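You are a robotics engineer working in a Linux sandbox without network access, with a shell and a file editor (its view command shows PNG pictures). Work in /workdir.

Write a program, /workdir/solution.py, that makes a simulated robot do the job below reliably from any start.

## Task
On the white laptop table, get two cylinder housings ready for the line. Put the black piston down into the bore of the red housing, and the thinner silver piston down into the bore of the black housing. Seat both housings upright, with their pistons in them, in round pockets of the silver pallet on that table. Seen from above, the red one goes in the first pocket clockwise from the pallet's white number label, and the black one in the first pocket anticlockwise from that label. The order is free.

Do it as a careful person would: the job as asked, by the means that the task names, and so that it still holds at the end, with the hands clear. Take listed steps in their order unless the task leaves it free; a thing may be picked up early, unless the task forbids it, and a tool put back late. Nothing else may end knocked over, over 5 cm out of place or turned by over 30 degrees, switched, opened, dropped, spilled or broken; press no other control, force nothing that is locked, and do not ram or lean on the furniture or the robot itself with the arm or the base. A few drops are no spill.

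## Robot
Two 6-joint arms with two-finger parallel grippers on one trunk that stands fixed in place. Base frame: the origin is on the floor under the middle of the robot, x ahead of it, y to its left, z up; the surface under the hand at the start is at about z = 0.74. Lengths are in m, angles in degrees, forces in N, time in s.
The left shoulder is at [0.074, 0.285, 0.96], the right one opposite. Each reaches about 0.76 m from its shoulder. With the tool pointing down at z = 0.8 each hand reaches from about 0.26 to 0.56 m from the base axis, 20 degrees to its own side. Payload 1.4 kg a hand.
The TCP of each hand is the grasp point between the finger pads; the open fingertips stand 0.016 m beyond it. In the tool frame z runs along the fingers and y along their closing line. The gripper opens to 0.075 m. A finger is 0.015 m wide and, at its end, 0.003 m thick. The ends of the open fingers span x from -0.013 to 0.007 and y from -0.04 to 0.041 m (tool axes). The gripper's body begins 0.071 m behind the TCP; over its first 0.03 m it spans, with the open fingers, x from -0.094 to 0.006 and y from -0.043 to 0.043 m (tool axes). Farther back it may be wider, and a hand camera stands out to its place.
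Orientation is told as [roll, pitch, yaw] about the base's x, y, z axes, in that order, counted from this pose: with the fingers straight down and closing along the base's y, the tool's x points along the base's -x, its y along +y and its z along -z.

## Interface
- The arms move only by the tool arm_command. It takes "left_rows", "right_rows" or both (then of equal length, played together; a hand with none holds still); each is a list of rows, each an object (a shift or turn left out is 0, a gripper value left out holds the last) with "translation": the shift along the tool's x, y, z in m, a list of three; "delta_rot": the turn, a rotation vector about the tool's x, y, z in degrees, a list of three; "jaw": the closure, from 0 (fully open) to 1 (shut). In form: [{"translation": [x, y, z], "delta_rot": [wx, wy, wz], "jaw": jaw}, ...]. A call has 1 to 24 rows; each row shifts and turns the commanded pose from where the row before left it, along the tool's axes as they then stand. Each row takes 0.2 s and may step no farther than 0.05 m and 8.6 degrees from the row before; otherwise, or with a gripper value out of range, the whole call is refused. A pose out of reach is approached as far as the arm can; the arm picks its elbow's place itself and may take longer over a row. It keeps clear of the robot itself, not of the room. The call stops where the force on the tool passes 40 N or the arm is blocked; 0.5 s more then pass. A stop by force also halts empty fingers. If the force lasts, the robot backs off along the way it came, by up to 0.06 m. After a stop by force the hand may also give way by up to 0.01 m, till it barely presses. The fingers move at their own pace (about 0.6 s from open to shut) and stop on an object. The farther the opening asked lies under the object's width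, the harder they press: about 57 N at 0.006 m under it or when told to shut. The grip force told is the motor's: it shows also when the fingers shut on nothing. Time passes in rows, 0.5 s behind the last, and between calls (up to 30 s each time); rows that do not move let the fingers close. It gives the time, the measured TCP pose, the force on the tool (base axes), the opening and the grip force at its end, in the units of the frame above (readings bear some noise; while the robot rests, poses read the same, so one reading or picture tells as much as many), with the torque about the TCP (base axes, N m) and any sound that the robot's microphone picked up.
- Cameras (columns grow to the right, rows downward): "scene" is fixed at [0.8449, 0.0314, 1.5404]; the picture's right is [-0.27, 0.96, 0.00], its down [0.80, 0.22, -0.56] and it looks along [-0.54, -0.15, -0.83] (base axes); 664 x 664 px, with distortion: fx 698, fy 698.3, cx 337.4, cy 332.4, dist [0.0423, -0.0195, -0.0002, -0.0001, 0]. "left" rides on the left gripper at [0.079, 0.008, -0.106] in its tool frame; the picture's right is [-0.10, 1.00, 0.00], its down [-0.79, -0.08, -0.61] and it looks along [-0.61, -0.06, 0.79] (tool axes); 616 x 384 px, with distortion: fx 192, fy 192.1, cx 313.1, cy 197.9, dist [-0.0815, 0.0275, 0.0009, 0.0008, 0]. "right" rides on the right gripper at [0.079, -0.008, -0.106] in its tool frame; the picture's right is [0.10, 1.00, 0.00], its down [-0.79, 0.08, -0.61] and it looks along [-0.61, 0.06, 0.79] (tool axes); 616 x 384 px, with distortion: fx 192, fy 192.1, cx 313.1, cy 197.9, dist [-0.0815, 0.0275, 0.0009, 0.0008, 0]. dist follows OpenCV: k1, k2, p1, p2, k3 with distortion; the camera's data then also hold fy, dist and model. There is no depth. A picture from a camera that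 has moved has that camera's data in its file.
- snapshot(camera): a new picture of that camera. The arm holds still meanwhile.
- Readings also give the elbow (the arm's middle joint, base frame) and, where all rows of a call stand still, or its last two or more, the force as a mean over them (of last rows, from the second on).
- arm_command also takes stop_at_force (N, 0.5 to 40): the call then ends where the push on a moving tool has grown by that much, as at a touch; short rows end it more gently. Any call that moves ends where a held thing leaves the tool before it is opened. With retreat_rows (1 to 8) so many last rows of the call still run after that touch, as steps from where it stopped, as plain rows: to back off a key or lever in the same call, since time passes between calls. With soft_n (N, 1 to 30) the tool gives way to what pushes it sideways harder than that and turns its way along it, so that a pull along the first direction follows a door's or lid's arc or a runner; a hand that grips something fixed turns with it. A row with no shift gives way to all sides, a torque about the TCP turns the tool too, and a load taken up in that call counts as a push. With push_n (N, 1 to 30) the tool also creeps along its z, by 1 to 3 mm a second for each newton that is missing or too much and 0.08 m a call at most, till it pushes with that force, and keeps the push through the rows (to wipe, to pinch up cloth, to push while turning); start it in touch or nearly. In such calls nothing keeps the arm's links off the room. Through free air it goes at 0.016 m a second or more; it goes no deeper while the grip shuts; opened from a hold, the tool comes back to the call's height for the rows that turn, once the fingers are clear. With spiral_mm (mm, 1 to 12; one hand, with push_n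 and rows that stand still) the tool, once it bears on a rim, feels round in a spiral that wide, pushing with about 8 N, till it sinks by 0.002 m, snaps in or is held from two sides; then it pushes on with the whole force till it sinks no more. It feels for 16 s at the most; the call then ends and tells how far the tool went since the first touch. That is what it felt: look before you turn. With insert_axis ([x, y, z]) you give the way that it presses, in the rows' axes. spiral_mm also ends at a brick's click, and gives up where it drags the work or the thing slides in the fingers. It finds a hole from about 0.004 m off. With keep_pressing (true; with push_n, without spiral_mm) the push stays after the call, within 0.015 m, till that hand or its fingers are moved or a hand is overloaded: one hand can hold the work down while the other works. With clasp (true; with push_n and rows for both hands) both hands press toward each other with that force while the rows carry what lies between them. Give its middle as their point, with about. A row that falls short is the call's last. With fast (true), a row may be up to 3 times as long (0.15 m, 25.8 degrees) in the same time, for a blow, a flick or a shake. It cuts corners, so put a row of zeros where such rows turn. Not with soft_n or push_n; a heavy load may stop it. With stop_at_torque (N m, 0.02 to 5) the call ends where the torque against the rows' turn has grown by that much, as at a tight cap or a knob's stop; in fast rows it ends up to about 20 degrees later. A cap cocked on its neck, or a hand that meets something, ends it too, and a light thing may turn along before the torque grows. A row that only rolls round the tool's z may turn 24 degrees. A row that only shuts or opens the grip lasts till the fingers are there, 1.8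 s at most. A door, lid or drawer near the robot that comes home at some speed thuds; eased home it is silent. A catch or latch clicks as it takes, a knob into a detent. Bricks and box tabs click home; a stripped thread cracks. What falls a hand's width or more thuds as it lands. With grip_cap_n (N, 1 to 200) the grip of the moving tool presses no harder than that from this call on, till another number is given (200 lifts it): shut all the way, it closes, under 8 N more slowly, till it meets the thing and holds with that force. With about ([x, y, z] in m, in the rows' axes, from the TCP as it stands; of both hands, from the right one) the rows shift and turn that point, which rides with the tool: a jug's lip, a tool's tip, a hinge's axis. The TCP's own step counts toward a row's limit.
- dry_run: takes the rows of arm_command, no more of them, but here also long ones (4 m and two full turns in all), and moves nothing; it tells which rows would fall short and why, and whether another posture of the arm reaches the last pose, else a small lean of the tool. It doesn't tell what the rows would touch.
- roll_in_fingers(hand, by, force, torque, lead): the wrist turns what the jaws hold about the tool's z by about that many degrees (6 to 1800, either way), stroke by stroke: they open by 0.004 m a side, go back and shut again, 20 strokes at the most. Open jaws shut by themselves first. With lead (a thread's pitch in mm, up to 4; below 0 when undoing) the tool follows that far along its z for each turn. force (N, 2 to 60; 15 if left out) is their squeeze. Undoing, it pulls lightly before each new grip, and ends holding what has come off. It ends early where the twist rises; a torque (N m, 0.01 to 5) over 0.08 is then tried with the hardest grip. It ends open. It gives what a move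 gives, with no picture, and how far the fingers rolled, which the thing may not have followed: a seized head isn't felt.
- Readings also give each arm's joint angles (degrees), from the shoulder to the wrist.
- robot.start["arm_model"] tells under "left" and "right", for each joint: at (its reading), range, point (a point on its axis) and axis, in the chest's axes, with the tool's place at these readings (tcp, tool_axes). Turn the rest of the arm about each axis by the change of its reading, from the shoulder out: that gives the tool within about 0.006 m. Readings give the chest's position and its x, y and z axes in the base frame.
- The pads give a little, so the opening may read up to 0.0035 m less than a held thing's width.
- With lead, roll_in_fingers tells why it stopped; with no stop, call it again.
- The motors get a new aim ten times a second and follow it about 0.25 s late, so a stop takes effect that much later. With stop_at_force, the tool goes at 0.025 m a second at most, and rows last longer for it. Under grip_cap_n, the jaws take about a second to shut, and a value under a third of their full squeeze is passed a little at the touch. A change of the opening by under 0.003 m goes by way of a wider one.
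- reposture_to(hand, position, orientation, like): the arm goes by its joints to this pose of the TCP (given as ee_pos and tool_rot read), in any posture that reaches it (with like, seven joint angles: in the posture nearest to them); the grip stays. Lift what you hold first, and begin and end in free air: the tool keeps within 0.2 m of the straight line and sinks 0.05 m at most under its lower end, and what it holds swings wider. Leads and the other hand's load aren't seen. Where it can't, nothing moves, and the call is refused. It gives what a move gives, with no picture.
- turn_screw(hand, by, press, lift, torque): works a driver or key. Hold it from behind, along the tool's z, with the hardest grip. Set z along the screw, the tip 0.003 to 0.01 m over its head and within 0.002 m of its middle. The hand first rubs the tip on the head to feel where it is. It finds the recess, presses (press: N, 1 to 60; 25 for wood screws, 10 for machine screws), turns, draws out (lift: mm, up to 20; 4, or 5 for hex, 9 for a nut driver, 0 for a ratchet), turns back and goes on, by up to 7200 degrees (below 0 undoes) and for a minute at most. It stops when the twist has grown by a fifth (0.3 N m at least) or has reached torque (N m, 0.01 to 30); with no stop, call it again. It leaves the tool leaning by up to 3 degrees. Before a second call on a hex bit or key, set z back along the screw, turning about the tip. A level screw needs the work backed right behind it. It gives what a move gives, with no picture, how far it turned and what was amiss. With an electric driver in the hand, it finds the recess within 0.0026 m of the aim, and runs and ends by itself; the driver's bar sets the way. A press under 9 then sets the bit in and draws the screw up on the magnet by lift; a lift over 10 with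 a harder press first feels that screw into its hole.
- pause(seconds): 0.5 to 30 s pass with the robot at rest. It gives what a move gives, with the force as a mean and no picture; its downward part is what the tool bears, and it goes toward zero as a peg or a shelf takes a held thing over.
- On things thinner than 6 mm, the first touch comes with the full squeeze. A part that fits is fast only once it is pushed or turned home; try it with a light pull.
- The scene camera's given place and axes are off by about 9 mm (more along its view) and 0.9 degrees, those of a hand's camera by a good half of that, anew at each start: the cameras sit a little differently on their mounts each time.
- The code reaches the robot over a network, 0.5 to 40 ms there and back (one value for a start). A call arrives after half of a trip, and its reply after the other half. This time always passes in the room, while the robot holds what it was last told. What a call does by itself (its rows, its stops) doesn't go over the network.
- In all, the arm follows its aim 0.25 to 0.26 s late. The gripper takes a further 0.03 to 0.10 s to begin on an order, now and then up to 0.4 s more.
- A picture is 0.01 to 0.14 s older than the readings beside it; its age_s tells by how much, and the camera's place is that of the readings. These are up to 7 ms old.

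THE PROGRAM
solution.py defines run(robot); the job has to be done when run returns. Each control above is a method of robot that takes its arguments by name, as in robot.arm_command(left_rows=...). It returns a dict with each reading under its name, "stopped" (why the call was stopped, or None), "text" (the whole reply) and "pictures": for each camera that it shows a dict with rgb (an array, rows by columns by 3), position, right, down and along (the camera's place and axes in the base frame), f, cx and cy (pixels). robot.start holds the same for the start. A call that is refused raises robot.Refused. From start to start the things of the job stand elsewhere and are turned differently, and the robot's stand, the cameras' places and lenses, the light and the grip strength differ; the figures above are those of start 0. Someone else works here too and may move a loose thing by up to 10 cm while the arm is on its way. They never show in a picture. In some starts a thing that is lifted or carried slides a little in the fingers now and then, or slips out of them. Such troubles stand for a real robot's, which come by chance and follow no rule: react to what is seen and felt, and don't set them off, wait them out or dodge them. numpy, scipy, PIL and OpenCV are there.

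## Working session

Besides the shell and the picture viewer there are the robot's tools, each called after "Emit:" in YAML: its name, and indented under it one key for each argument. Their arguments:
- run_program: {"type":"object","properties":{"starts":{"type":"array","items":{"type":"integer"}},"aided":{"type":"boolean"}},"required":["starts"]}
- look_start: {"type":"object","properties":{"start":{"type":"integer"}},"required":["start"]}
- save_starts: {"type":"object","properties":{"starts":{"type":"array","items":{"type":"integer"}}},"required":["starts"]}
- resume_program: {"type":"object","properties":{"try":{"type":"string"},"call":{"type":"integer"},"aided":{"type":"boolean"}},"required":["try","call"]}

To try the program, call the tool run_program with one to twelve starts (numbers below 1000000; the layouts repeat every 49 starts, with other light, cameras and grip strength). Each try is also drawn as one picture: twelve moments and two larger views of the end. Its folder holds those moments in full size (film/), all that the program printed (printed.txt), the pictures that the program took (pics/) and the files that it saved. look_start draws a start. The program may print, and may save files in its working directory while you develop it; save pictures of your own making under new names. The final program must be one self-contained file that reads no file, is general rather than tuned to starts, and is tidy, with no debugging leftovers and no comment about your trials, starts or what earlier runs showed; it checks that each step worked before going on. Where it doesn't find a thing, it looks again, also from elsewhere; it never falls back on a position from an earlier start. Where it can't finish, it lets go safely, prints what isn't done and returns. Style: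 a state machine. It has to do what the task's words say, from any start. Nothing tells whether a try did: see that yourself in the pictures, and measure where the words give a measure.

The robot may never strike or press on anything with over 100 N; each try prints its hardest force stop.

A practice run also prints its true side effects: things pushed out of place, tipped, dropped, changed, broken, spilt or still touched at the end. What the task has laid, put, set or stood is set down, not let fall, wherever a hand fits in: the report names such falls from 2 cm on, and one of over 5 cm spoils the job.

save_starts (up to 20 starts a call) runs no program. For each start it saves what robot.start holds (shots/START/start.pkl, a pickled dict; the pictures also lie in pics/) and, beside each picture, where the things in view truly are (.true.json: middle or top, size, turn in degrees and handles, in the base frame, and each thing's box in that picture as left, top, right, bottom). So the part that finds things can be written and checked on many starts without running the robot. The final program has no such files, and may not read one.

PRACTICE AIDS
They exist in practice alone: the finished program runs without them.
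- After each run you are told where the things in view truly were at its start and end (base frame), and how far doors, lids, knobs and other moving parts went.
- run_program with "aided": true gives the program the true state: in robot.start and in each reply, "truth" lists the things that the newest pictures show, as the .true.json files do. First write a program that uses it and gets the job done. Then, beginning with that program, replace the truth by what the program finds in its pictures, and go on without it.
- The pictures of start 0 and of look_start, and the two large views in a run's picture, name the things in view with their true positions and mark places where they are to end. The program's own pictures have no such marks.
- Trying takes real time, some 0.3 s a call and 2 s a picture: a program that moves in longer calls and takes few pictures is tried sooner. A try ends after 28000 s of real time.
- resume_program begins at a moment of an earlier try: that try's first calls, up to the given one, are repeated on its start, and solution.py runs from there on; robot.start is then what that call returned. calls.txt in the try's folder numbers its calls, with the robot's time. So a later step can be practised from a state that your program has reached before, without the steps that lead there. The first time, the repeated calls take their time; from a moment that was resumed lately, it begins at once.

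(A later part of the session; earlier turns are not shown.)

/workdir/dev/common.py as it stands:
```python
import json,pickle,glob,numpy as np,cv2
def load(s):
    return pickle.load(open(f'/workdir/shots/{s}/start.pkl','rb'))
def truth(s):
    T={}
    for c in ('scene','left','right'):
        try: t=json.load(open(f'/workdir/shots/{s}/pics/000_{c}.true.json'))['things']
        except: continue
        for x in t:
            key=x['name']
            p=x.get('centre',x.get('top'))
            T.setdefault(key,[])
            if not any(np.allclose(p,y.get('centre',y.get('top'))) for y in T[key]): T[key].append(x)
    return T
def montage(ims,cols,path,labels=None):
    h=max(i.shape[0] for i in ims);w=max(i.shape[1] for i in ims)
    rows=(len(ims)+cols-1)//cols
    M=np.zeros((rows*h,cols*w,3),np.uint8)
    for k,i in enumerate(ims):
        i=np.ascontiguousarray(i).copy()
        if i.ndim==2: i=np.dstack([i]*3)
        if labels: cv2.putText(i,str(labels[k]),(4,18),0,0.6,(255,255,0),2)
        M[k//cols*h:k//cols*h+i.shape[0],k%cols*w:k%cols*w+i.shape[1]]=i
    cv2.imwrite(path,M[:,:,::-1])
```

View /workdir/pics/m0.png

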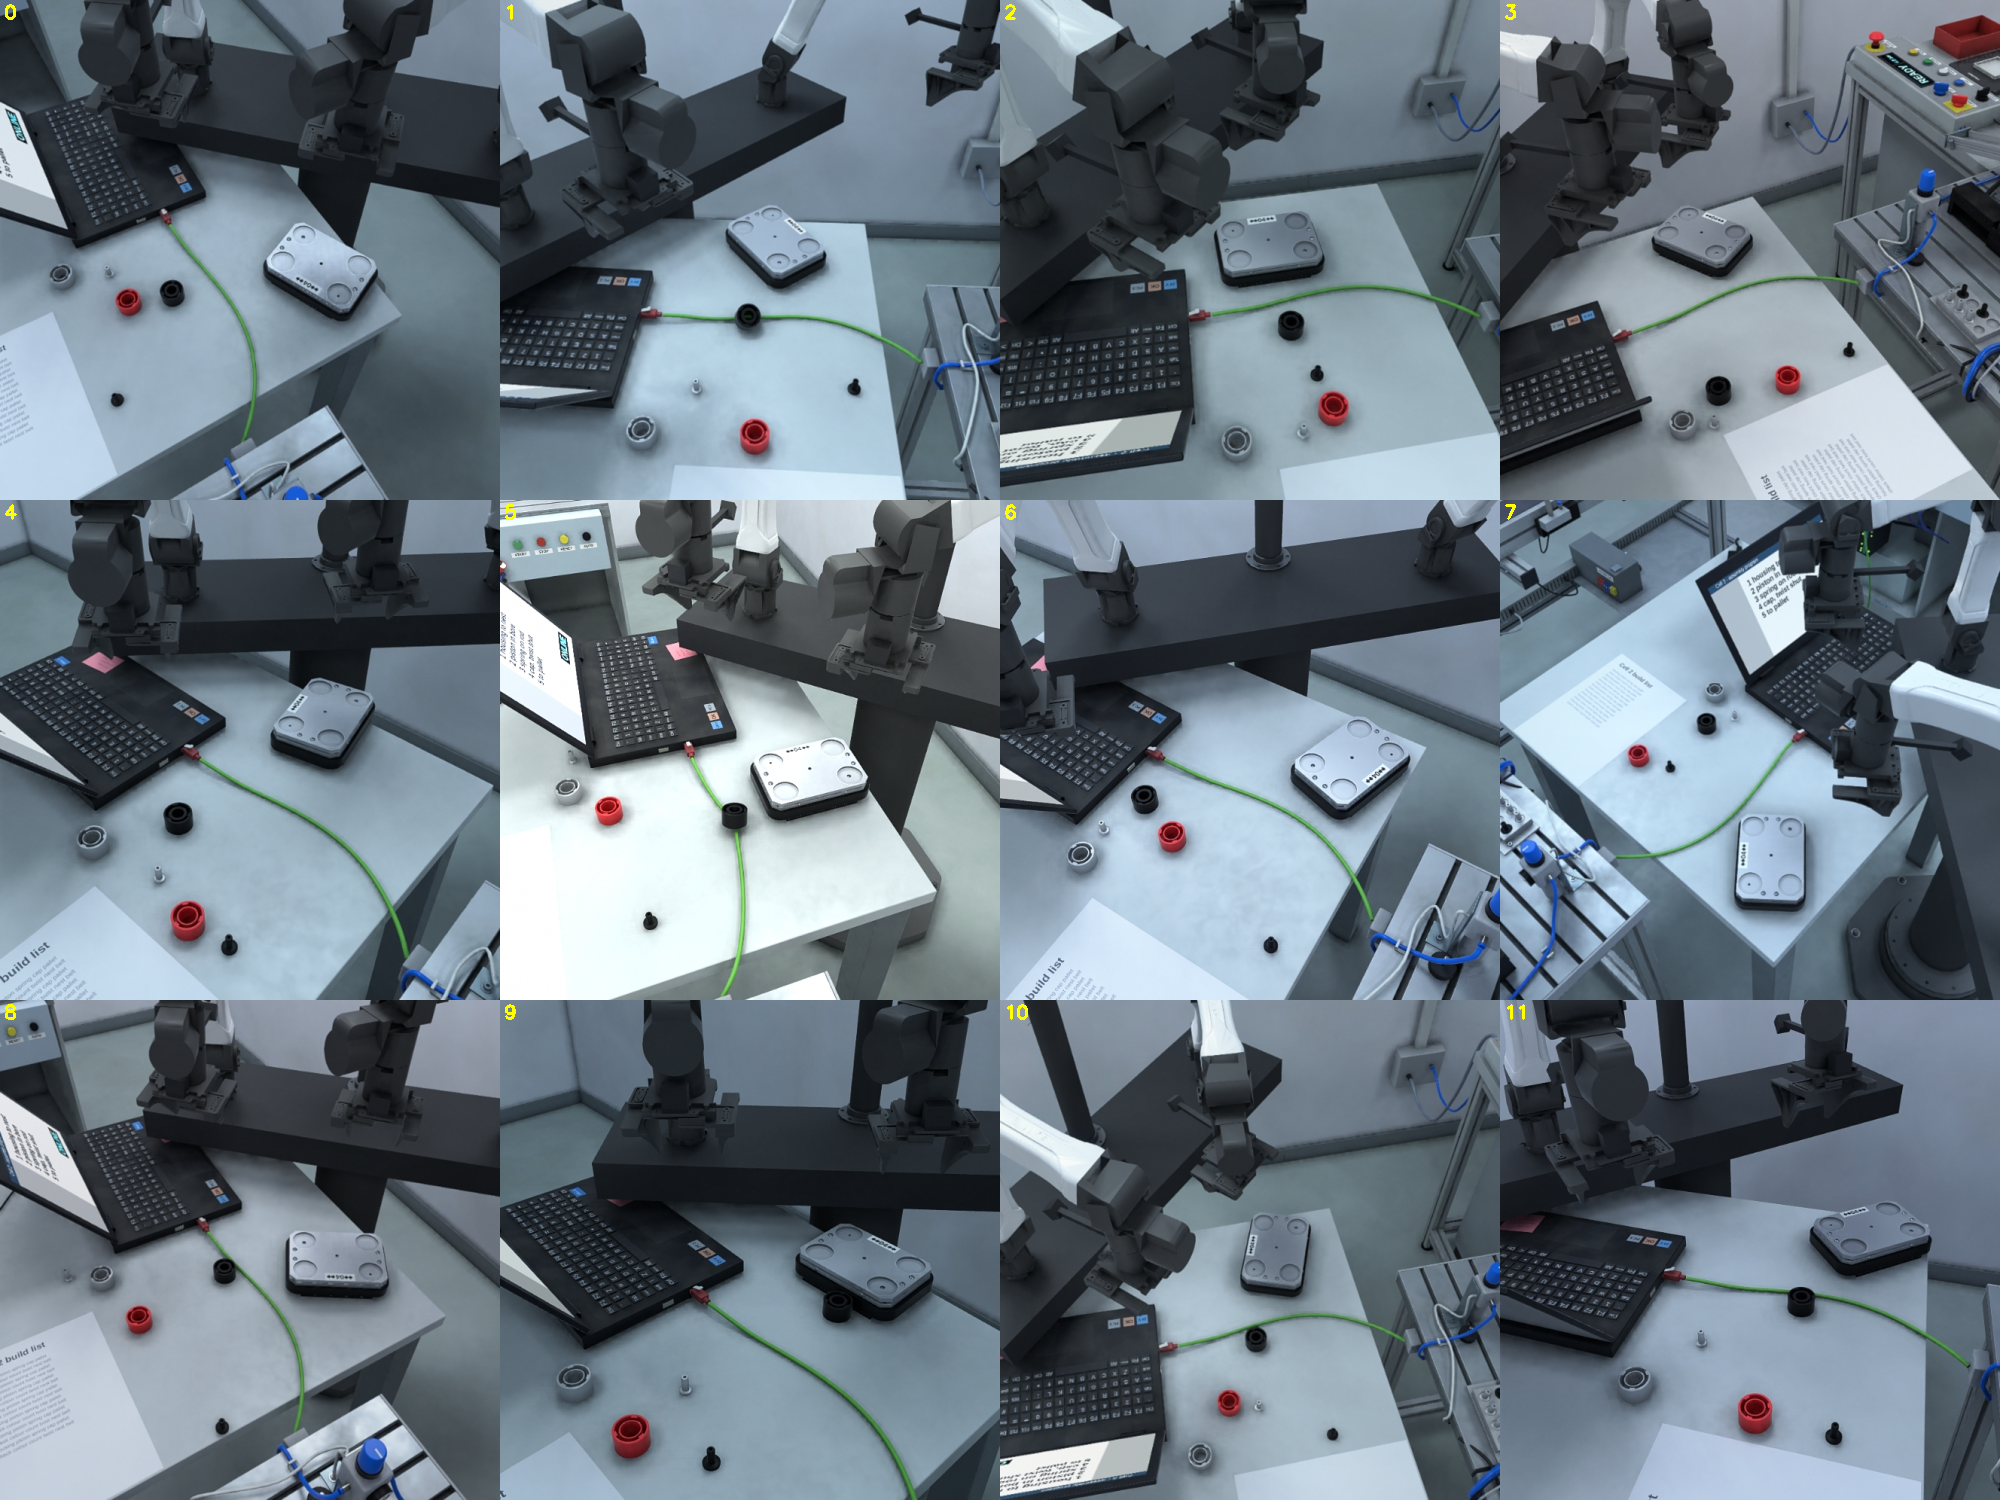

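View /workdir/pics/m1.png

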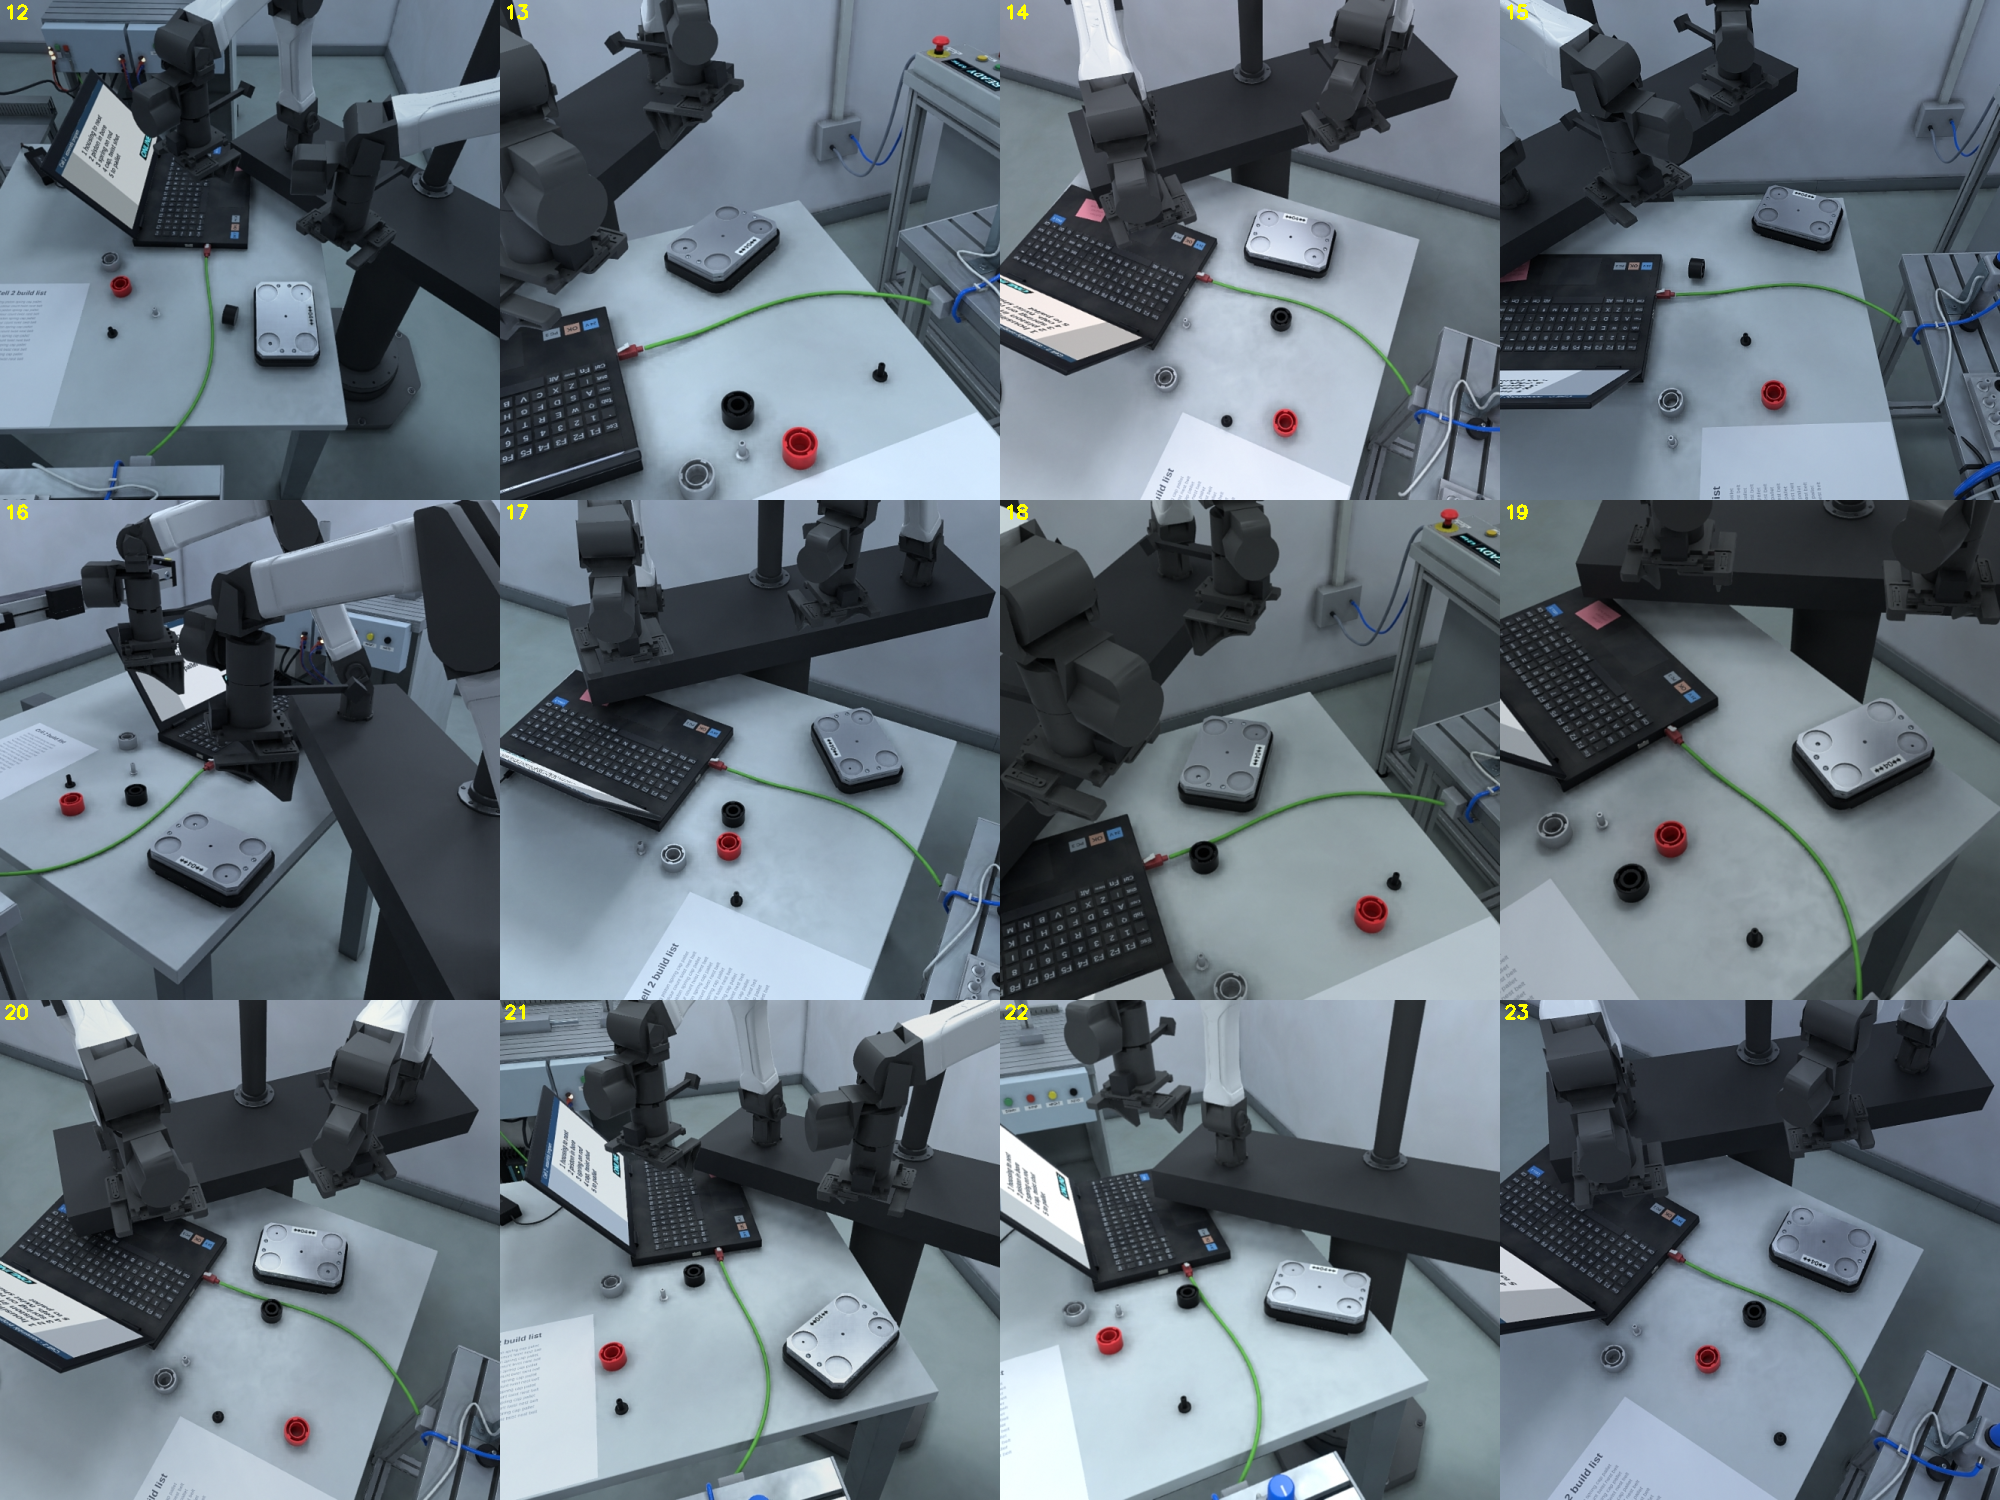

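View /workdir/pics/m2.png

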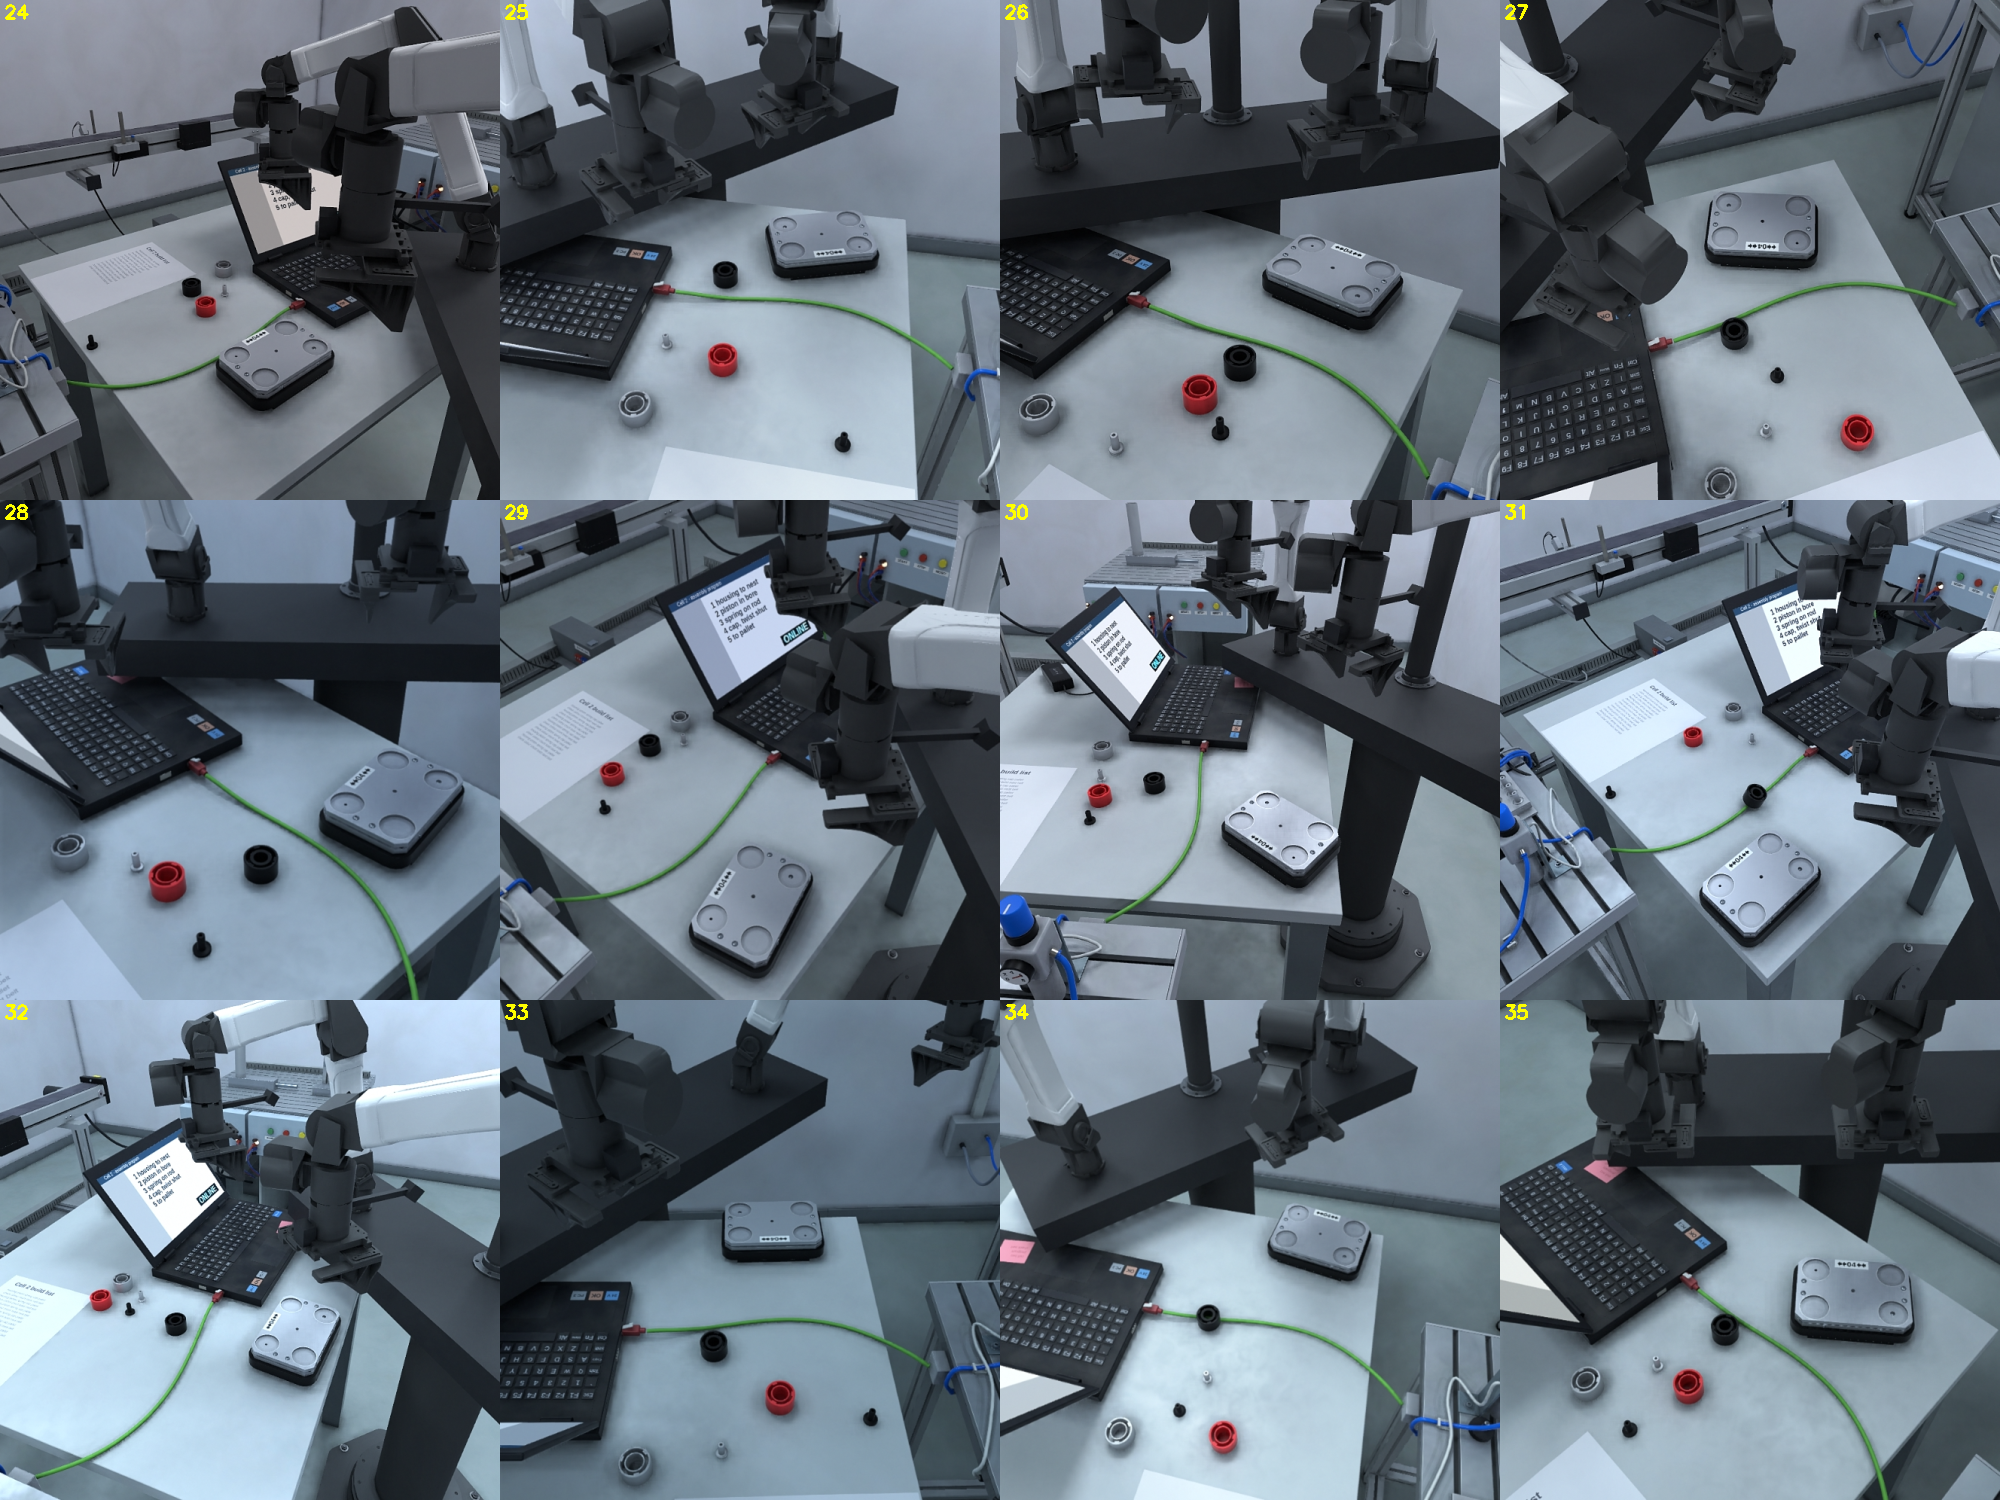

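View /workdir/pics/m3.png

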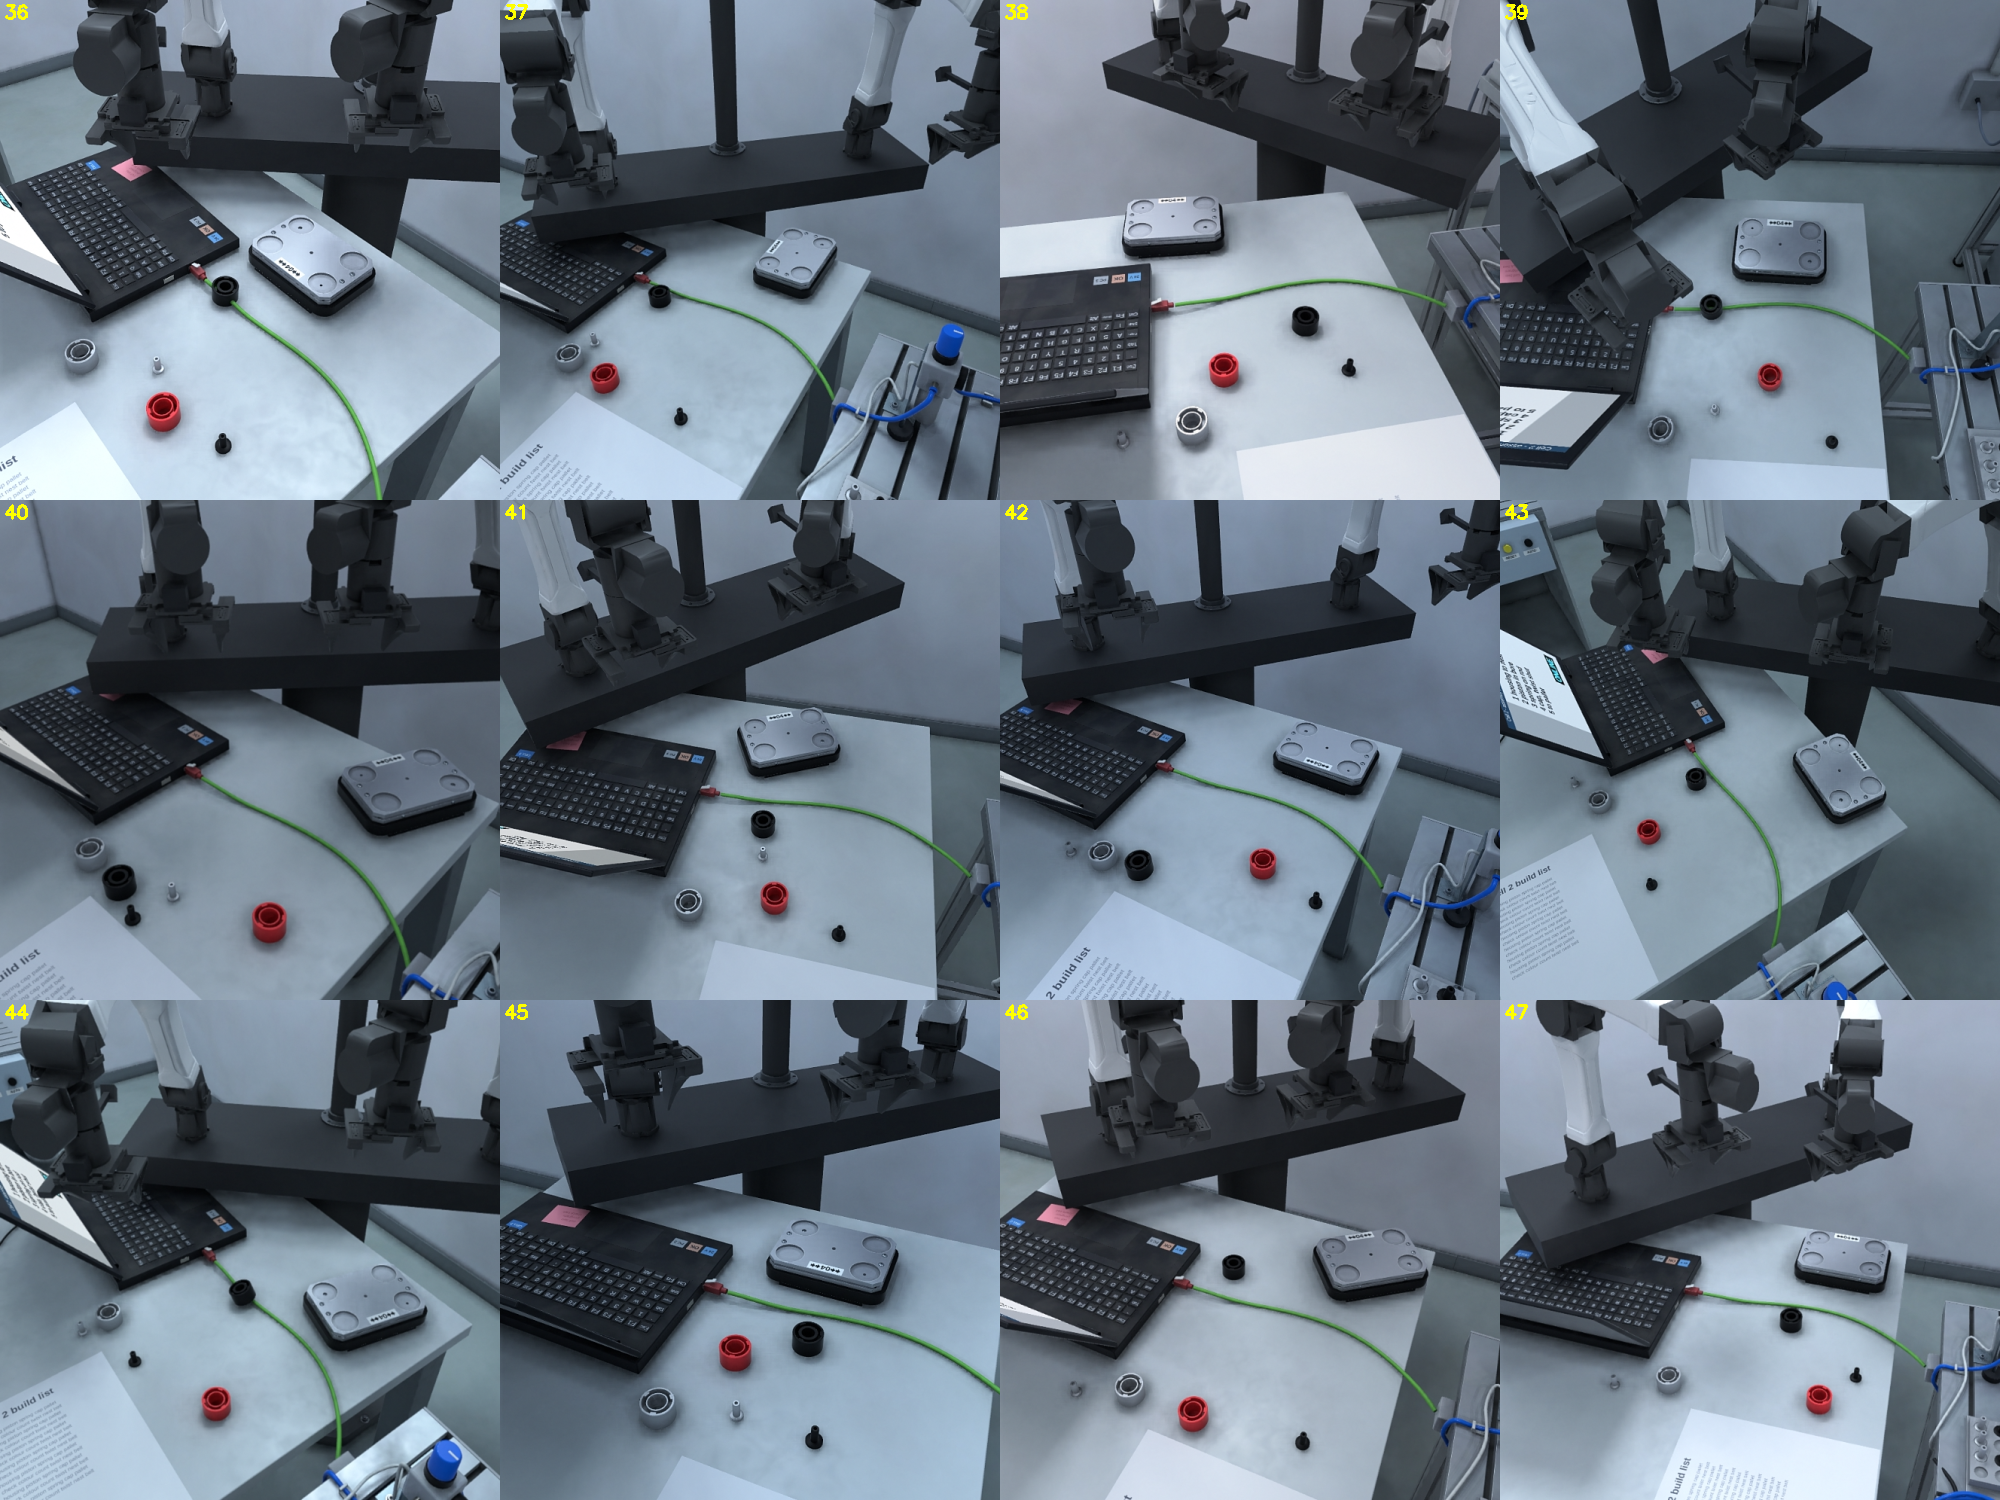

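```bash
cd /workdir/dev; cat > kin.py <<'E'
import numpy as np
from scipy.spatial.transform import Rotation as Rot
def rv(v): return Rot.from_rotvec(v).as_matrix()
class Arm:
    def __init__(s,m,chest=np.array([0,0,0.96])):
        s.idx=[0,1,3,4,5,6]
        s.at=np.radians(np.array(m['at'])[s.idx]); s.rng=np.radians(np.array(m['range'])[s.idx])
        s.pt=np.array(m['point'])[s.idx]+chest; s.ax=np.array(m['axis'])[s.idx]; s.ax/=np.linalg.norm(s.ax,axis=1)[:,None]
        s.tcp=np.array(m['tcp'])+chest; s.R=np.array(m['tool_axes']).T
    def fk(s,q,full=False):
        R=np.eye(3);t=np.zeros(3);P=[];A=[]
        for i in range(6):
            p=R@s.pt[i]+t;a=R@s.ax[i];P.append(p);A.append(a)
            Ri=rv(a*(q[i]-s.at[i])); t=Ri@(t-p)+p; R=Ri@R
        if full: return R@s.tcp+t,R@s.R,np.array(P),np.array(A)
        return R@s.tcp+t,R@s.R
E
python3 -c "
from common import *;from kin import *
np.set_printoptions(precision=4,suppress=True)
for s in (0,1,38):
  d=load(s)
  for h in ('left','right'):
    a=Arm(d['arm_model'][h])
    p,R,P,A=a.fk(np.radians([0,0,90,0,90,0]),True)
    if s==0: print(h,p,R,P,A,sep='\n')
    else: print(h,p)
d=load(0);a=Arm(d['arm_model']['right'])
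for e in (2,5,10,15,20,25,30,160,165,170,175):
    p,R,P,A=a.fk(np.radians([0,0,e,0,90,0]),True);print(e,np.linalg.norm(P[3]-P[1]))
for s in range(0,60,3):
    d=load(s);print(s,d['left_ee_pos'],d['right_ee_pos'],d['left_tool_rot'],d['right_tool_rot'])
for s in range(49):
    T=truth(s)
    o=[]
    for n in ('large piston','small piston','large-bore housing','small-bore housing','fourth pocket of pallet 04','second pocket of pallet 04'):
        if n not in T: o.append('   --  ');continue
        p=np.array(T[n][0].get('centre',T[n][0].get('top')))
        o.append('%.3f/%.2f'%(np.hypot(p[0]-.06,p[1]+.3),np.hypot(p[0]-.06,p[1]-.3)))
    print(s,*o)
"
```

```text
left
[0.5653 0.3    1.24  ]
[[-0.0001 -0.      1.    ]
 [ 0.      1.      0.    ]
 [-1.      0.     -0.0001]]
[[0.06   0.3    0.9191]
 [0.08   0.3    0.96  ]
 [0.08   0.2999 1.224 ]
 [0.325  0.3    1.284 ]
 [0.399  0.3    1.3234]
 [0.4343 0.3    1.284 ]]
[[ 0.      0.     -1.    ]
 [-0.      1.      0.    ]
 [-0.      1.      0.    ]
 [-0.      1.     -0.    ]
 [ 0.0001  0.      1.    ]
 [-1.     -0.      0.0001]]
right
[ 0.5653 -0.3     1.24  ]
[[-0.     -0.      1.    ]
 [-0.0001  1.      0.    ]
 [-1.     -0.     -0.    ]]
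[[ 0.06   -0.3     0.9191]
 [ 0.08   -0.3     0.96  ]
 [ 0.08   -0.3     1.224 ]
 [ 0.325  -0.3     1.284 ]
 [ 0.3989 -0.3     1.3236]
 [ 0.4343 -0.2999  1.2841]]
[[ 0.      0.      1.    ]
 [-0.      1.      0.    ]
 [-0.      1.     -0.    ]
 [-0.      1.     -0.    ]
 [-0.0001 -0.     -1.    ]
 [ 1.      0.     -0.    ]]
left [0.5653 0.3001 1.24  ]
right [ 0.5653 -0.3     1.24  ]
left [0.5653 0.2999 1.24  ]
right [ 0.5652 -0.3     1.2401]
2 0.5135396837881564
5 0.5147464928289933
10 0.5159739953044666
15 0.516219824098752
20 0.5154835105305221
25 0.513766458411929
30 0.5110719414227255
160 0.15028825834973125
165 0.12868030483328974
170 0.10686138547122921
175 0.08489922300743002
0 [0.2706, 0.0256, 0.9797] [0.2965, -0.2591, 1.0089] [-0.5, 0.1, -0.3] [0.4, 0.1, 0.0]
3 [0.3296, 0.0558, 0.9358] [0.3151, -0.2368, 0.9931] [0.0, -0.4, -0.2] [0.4, -0.1, -0.1]
6 [0.3978, 0.3989, 0.9298] [0.3676, -0.422, 0.9341] [0.5, 0.2, 0.2] [0.4, -0.2, 0.5]
9 [0.2719, 0.0314, 0.9354] [0.3012, -0.2543, 0.9654] [-0.1, -0.4, -0.1] [0.5, -0.2, -0.1]
12 [0.2736, 0.0049, 0.936] [0.3381, -0.281, 0.9709] [-0.2, -0.5, -0.2] [0.4, -0.1, -0.1]
15 [0.2666, 0.0541, 0.9814] [0.3343, -0.2065, 0.9558] [-0.6, 0.0, -0.2] [0.4, 0.3, 0.1]
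18 [0.2734, 0.0139, 0.9355] [0.2644, -0.3519, 0.9661] [-0.1, -0.4, -0.2] [0.3, -0.5, 0.6]
21 [0.2718, -0.0011, 0.9362] [0.3461, -0.3383, 0.9343] [-0.7, 0.1, -0.3] [-0.3, 0.0, 0.5]
24 [0.2719, 0.0278, 0.9777] [0.374, -0.4191, 0.9344] [0.1, -0.4, -0.2] [0.1, -0.4, 0.5]
27 [0.2737, -0.005, 0.9358] [0.3069, -0.3637, 0.9348] [-0.2, -0.5, -0.2] [0.2, -0.4, 0.7]
30 [0.2619, 0.0747, 0.9837] [0.275, -0.1884, 1.0225] [0.9, 0.2, -0.1] [0.3, 0.1, 0.0]
33 [0.3647, 0.4651, 0.9335] [0.3211, -0.2287, 1.0232] [0.9, -0.2, 0.3] [0.3, 0.0, -0.1]
36 [0.273, -0.0215, 0.9358] [0.3175, -0.336, 0.9343] [-0.1, -0.5, -0.2] [0.3, -0.2, 0.6]
39 [0.2715, -0.0188, 0.9364] [0.3482, -0.3413, 0.9344] [-0.4, 0.0, -0.1] [0.4, 0.0, 0.5]
42 [0.294, 0.4099, 0.958] [0.3426, -0.2514, 1.0059] [0.5, 0.3, 0.2] [0.3, 0.2, 0.0]
45 [0.2725, -0.0097, 0.9363] [0.3113, -0.3481, 1.0119] [-0.4, -0.2, -0.2] [0.3, -0.1, 0.6]
48 [0.271, 0.0393, 0.9351] [0.3242, -0.2241, 0.9658] [-0.1, -0.5, -0.2] [0.4, 0.0, -0.1]
51 [0.2727, 0.0214, 0.9354] [0.3526, -0.3355, 0.9569] [-0.1, -0.4, -0.3] [0.3, -0.3, 0.5]
54 [0.2736, -0.0087, 0.9356] [0.2997, -0.3851, 0.9342] [0.0, -0.4, -0.2] [0.2, -0.3, 0.6]
57 [0.2724, 0.0209, 0.9343] [0.2745, -0.2831, 1.0066] [0.2, -0.3, -0.3] [0.4, -0.1, -0.1]
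0 0.598/0.80 0.391/0.75 0.438/0.73 0.411/0.65 0.400/0.46 0.499/0.42
1 0.613/0.67 0.416/0.68 0.533/0.75 0.419/0.55 0.505/0.40 0.451/0.30
2 0.494/0.72 0.517/0.80 0.536/0.77 0.431/0.63 0.429/0.44 0.317/0.45
3 0.678/0.80 0.502/0.82 0.585/0.80 0.485/0.77 0.518/0.47 0.460/0.37
4 0.653/0.84 0.547/0.83 0.617/0.85 0.455/0.75 0.308/0.42 0.342/0.52
5 0.638/0.78 0.453/0.87 0.497/0.80 0.454/0.61 0.340/0.42 0.353/0.53
6 0.621/0.77 0.382/0.77 0.418/0.71 0.339/0.70 0.504/0.51 0.529/0.42
7 0.601/0.74 0.452/0.73 0.657/0.80 0.512/0.75 0.527/0.52 0.606/0.47
8 0.685/0.76 0.484/0.87 0.520/0.78 0.404/0.61 0.451/0.50 0.505/0.41
9 0.558/0.75 0.453/0.71 0.528/0.79 0.383/0.47 0.418/0.34 0.309/0.37
10 0.624/0.81 0.490/0.73 0.444/0.72 0.442/0.61 0.472/0.37 0.432/0.47
11 0.684/0.82 0.465/0.70 0.608/0.81 0.521/0.60 0.599/0.40 0.508/0.44
12 0.589/0.81 0.505/0.74 0.515/0.82 0.442/0.58 0.484/0.45 0.373/0.44
13 0.610/0.80 0.495/0.85 0.550/0.86 0.462/0.79 0.371/0.54 0.451/0.48
14 0.597/0.87 0.404/0.76 0.641/0.84 0.481/0.67 0.426/0.46 0.318/0.49
15 0.513/0.69 0.543/0.86 0.609/0.79 0.366/0.54 0.624/0.44 0.525/0.36
16 0.559/0.82 0.441/0.77 0.547/0.76 0.435/0.69 0.446/0.52 0.431/0.41
17 0.558/0.82 0.434/0.83 0.464/0.75 0.406/0.69 0.393/0.43 0.475/0.52
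18 0.577/0.75 0.383/0.78 0.550/0.78 0.316/0.63 0.362/0.53 0.412/0.43
19 0.675/0.77 0.506/0.80 0.534/0.75 0.594/0.82 0.522/0.53 0.533/0.43
20 0.505/0.76 0.395/0.72 0.586/0.73 0.397/0.55 0.428/0.38 0.319/0.42
21 0.643/0.81 0.425/0.72 0.576/0.81 0.360/0.66 0.451/0.41 0.512/0.51
22 0.537/0.69 0.390/0.75 0.453/0.77 0.317/0.63 0.374/0.34 0.294/0.44
23 0.655/0.78 0.413/0.76 0.497/0.72 0.462/0.61 0.410/0.48 0.519/0.47
24 0.702/0.81 0.476/0.78 0.503/0.75 0.546/0.83 0.364/0.58 0.466/0.57
25 0.622/0.75 0.347/0.65 0.429/0.66 0.335/0.50 0.430/0.44 0.536/0.43
26 0.515/0.67 0.484/0.74 0.462/0.64 0.449/0.57 0.520/0.35 0.414/0.33
27 0.455/0.74 0.479/0.81 0.581/0.84 0.377/0.67 0.339/0.52 0.449/0.55
28 0.583/0.76 0.465/0.75 0.499/0.74 0.488/0.64 0.432/0.41 0.458/0.52
29 0.631/0.80 0.490/0.82 0.615/0.84 0.552/0.85 0.462/0.52 0.567/0.52
30 0.613/0.76 0.533/0.78 0.568/0.76 0.482/0.66 0.537/0.50 0.602/0.43
31 0.725/0.85 0.447/0.77 0.572/0.84 0.459/0.62 0.485/0.52 0.594/0.54
32 0.530/0.79 0.500/0.79 0.578/0.86 0.467/0.68 0.295/0.50 0.406/0.49
33 0.632/0.70 0.484/0.73 0.512/0.66 0.392/0.58 0.409/0.36 0.519/0.37
34 0.472/0.81 0.446/0.74 0.542/0.82 0.360/0.65 0.511/0.42 0.403/0.39
35 0.554/0.85 0.460/0.77 0.498/0.76 0.415/0.67 0.462/0.44 0.384/0.51
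36 0.602/0.78 0.495/0.78 0.564/0.81 0.364/0.64 0.305/0.55 0.410/0.53
37 0.544/0.75 0.355/0.73 0.442/0.76 0.287/0.59 0.418/0.29 0.399/0.40
38 0.865/0.49 0.910/0.73 0.824/0.58 0.770/0.44 0.473/0.41 0.473/0.52
39 0.617/0.81 0.452/0.77 0.480/0.71 0.320/0.60 0.455/0.43 0.343/0.43
40 0.557/0.82 0.526/0.77 0.599/0.73 0.509/0.81 0.511/0.36 0.457/0.45
41 0.651/0.80 0.486/0.69 0.555/0.76 0.449/0.64 0.440/0.39 0.340/0.45
42 0.708/0.76 0.468/0.83 0.616/0.72 0.528/0.79 0.495/0.48 0.606/0.51
43 0.622/0.83 0.492/0.90 0.530/0.80 0.403/0.68 0.528/0.41 0.419/0.39
44 0.495/0.76 0.457/0.81 0.577/0.70 0.378/0.55 0.521/0.47 0.549/0.38
45 0.592/0.82 0.529/0.82 0.447/0.75 0.470/0.68 0.348/0.57 0.453/0.56
46 0.654/0.83 0.493/0.91 0.562/0.85 0.336/0.58 0.543/0.43 0.457/0.48
47 0.609/0.67 0.395/0.81 0.596/0.73 0.457/0.57 0.561/0.38 0.451/0.35
48 0.692/0.78 0.441/0.70 0.621/0.78 0.525/0.75 0.330/0.45 0.440/0.46
```

```bash
cd /workdir/dev; cat > reach.py <<'E'
import numpy as np
from scipy.spatial.transform import Rotation as Rot
rng=np.random.default_rng(0)
N=2000000
q5=rng.uniform(0,np.radians(120),N) # pitch of link 4 below horizontal
q6=rng.uniform(-1.53,1.53,N); q7=rng.uniform(-2.05,2.05,N)
R5=Rot.from_euler('y',q5[:,None]); R6=R5*Rot.from_euler('z',q6[:,None]); R7=R6*Rot.from_euler('x',q7[:,None])
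T=np.array([[0,0,1],[0,1,0],[-1,0,0.]])
Rt=R7.as_matrix()@T
tcp=R5.apply([0.074,0,0])+R7.apply([0.1663,0,-0.044])
g=np.array([-0.003,0,0.010]) # grip point
gp=tcp+Rt@g
zg=0.74+0.019
wz=zg-gp[:,2]-0.96
wr=0.02+np.sqrt(np.maximum(0.515**2-wz**2,0))
r=np.hypot(wr+gp[:,0],gp[:,1])
def h(p): return zg-0.74+(Rt@(np.array(p)-g))[:,2]
cam=h([0.079,-0.008,-0.106])
body=np.min([h([x,y,-0.071]) for x in(-0.094,0.006) for y in(-0.043,0.043)],0)
inc=np.degrees(np.arcsin(np.abs(Rt[:,2,1])))
lean=np.degrees(np.arccos(-Rt[:,2,2]))
for cc in (0.05,0.04,0.03,0.02):
  for ii in (2,10,20,30,45):
    m=(cam>cc)&(body>0.01)&(inc<ii)
    k=np.argmax(np.where(m,r,0))
    print(cc,ii,'r %.3f lean %.0f q5 %.0f q6 %.0f q7 %.0f'%(r[k],lean[k],*np.degrees([q5[k],q6[k],q7[k]])))
for L in (2,5,10,15,20,25,30,35,40,45,50):
    m=(cam>0.02)&(body>0.01)&(inc<2)&(lean<L)
    k=np.argmax(np.where(m,r,0))
    print(L,'r %.3f lean %.0f q5 %.0f q6 %.0f q7 %.0f cam %.3f'%(r[k],lean[k],*np.degrees([q5[k],q6[k],q7[k]]),cam[k]))
E
python3 reach.py
python3 -c "
from common import *
def crop(s,c,x,y,w,z):
    im=load(s)['pictures'][c]['rgb']; return cv2.resize(im[y:y+w,x:x+w],None,fx=z,fy=z,interpolation=cv2.INTER_CUBIC)
montage([crop(28,'scene',60,430,200,3),crop(28,'scene',420,300,200,3),crop(1,'scene',40,100,200,3)],3,'/workdir/pics/a.png')
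"
```

```text
0.05 2 r 0.672 lean 42 q5 48 q6 -1 q7 1
0.05 10 r 0.677 lean 43 q5 47 q6 1 q7 -14
0.05 20 r 0.690 lean 46 q5 45 q6 6 q7 -34
0.05 30 r 0.707 lean 50 q5 40 q6 2 q7 -42
0.05 45 r 0.739 lean 51 q5 39 q6 -2 q7 116
0.04 2 r 0.687 lean 46 q5 44 q6 4 q7 -3
0.04 10 r 0.691 lean 47 q5 43 q6 3 q7 -14
0.04 20 r 0.703 lean 50 q5 41 q6 10 q7 -35
0.04 30 r 0.718 lean 53 q5 37 q6 8 q7 -45
0.04 45 r 0.741 lean 61 q5 30 q6 13 q7 -62
0.03 2 r 0.701 lean 50 q5 40 q6 -1 q7 -0
0.03 10 r 0.705 lean 51 q5 39 q6 6 q7 -17
0.03 20 r 0.715 lean 54 q5 36 q6 2 q7 -26
0.03 30 r 0.728 lean 57 q5 33 q6 7 q7 -40
0.03 45 r 0.746 lean 64 q5 27 q6 8 q7 -56
0.02 2 r 0.713 lean 54 q5 36 q6 -4 q7 1
0.02 10 r 0.717 lean 55 q5 35 q6 9 q7 -18
0.02 20 r 0.726 lean 58 q5 32 q6 5 q7 -27
0.02 30 r 0.737 lean 61 q5 29 q6 8 q7 -39
0.02 45 r 0.752 lean 67 q5 23 q6 11 q7 -54
2 r 0.559 lean 2 q5 88 q6 0 q7 114 cam 0.136
5 r 0.567 lean 4 q5 87 q6 -3 q7 -117 cam 0.141
10 r 0.581 lean 10 q5 84 q6 8 q7 117 cam 0.147
15 r 0.588 lean 15 q5 82 q6 -13 q7 -116 cam 0.152
20 r 0.598 lean 20 q5 81 q6 17 q7 117 cam 0.156
25 r 0.610 lean 24 q5 78 q6 -21 q7 -117 cam 0.159
30 r 0.623 lean 30 q5 60 q6 -0 q7 4 cam 0.078
35 r 0.644 lean 35 q5 55 q6 2 q7 -0 cam 0.067
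40 r 0.664 lean 40 q5 50 q6 3 q7 -4 cam 0.055
45 r 0.683 lean 45 q5 45 q6 1 q7 1 cam 0.043
50 r 0.700 lean 50 q5 40 q6 -1 q7 1 cam 0.031
```

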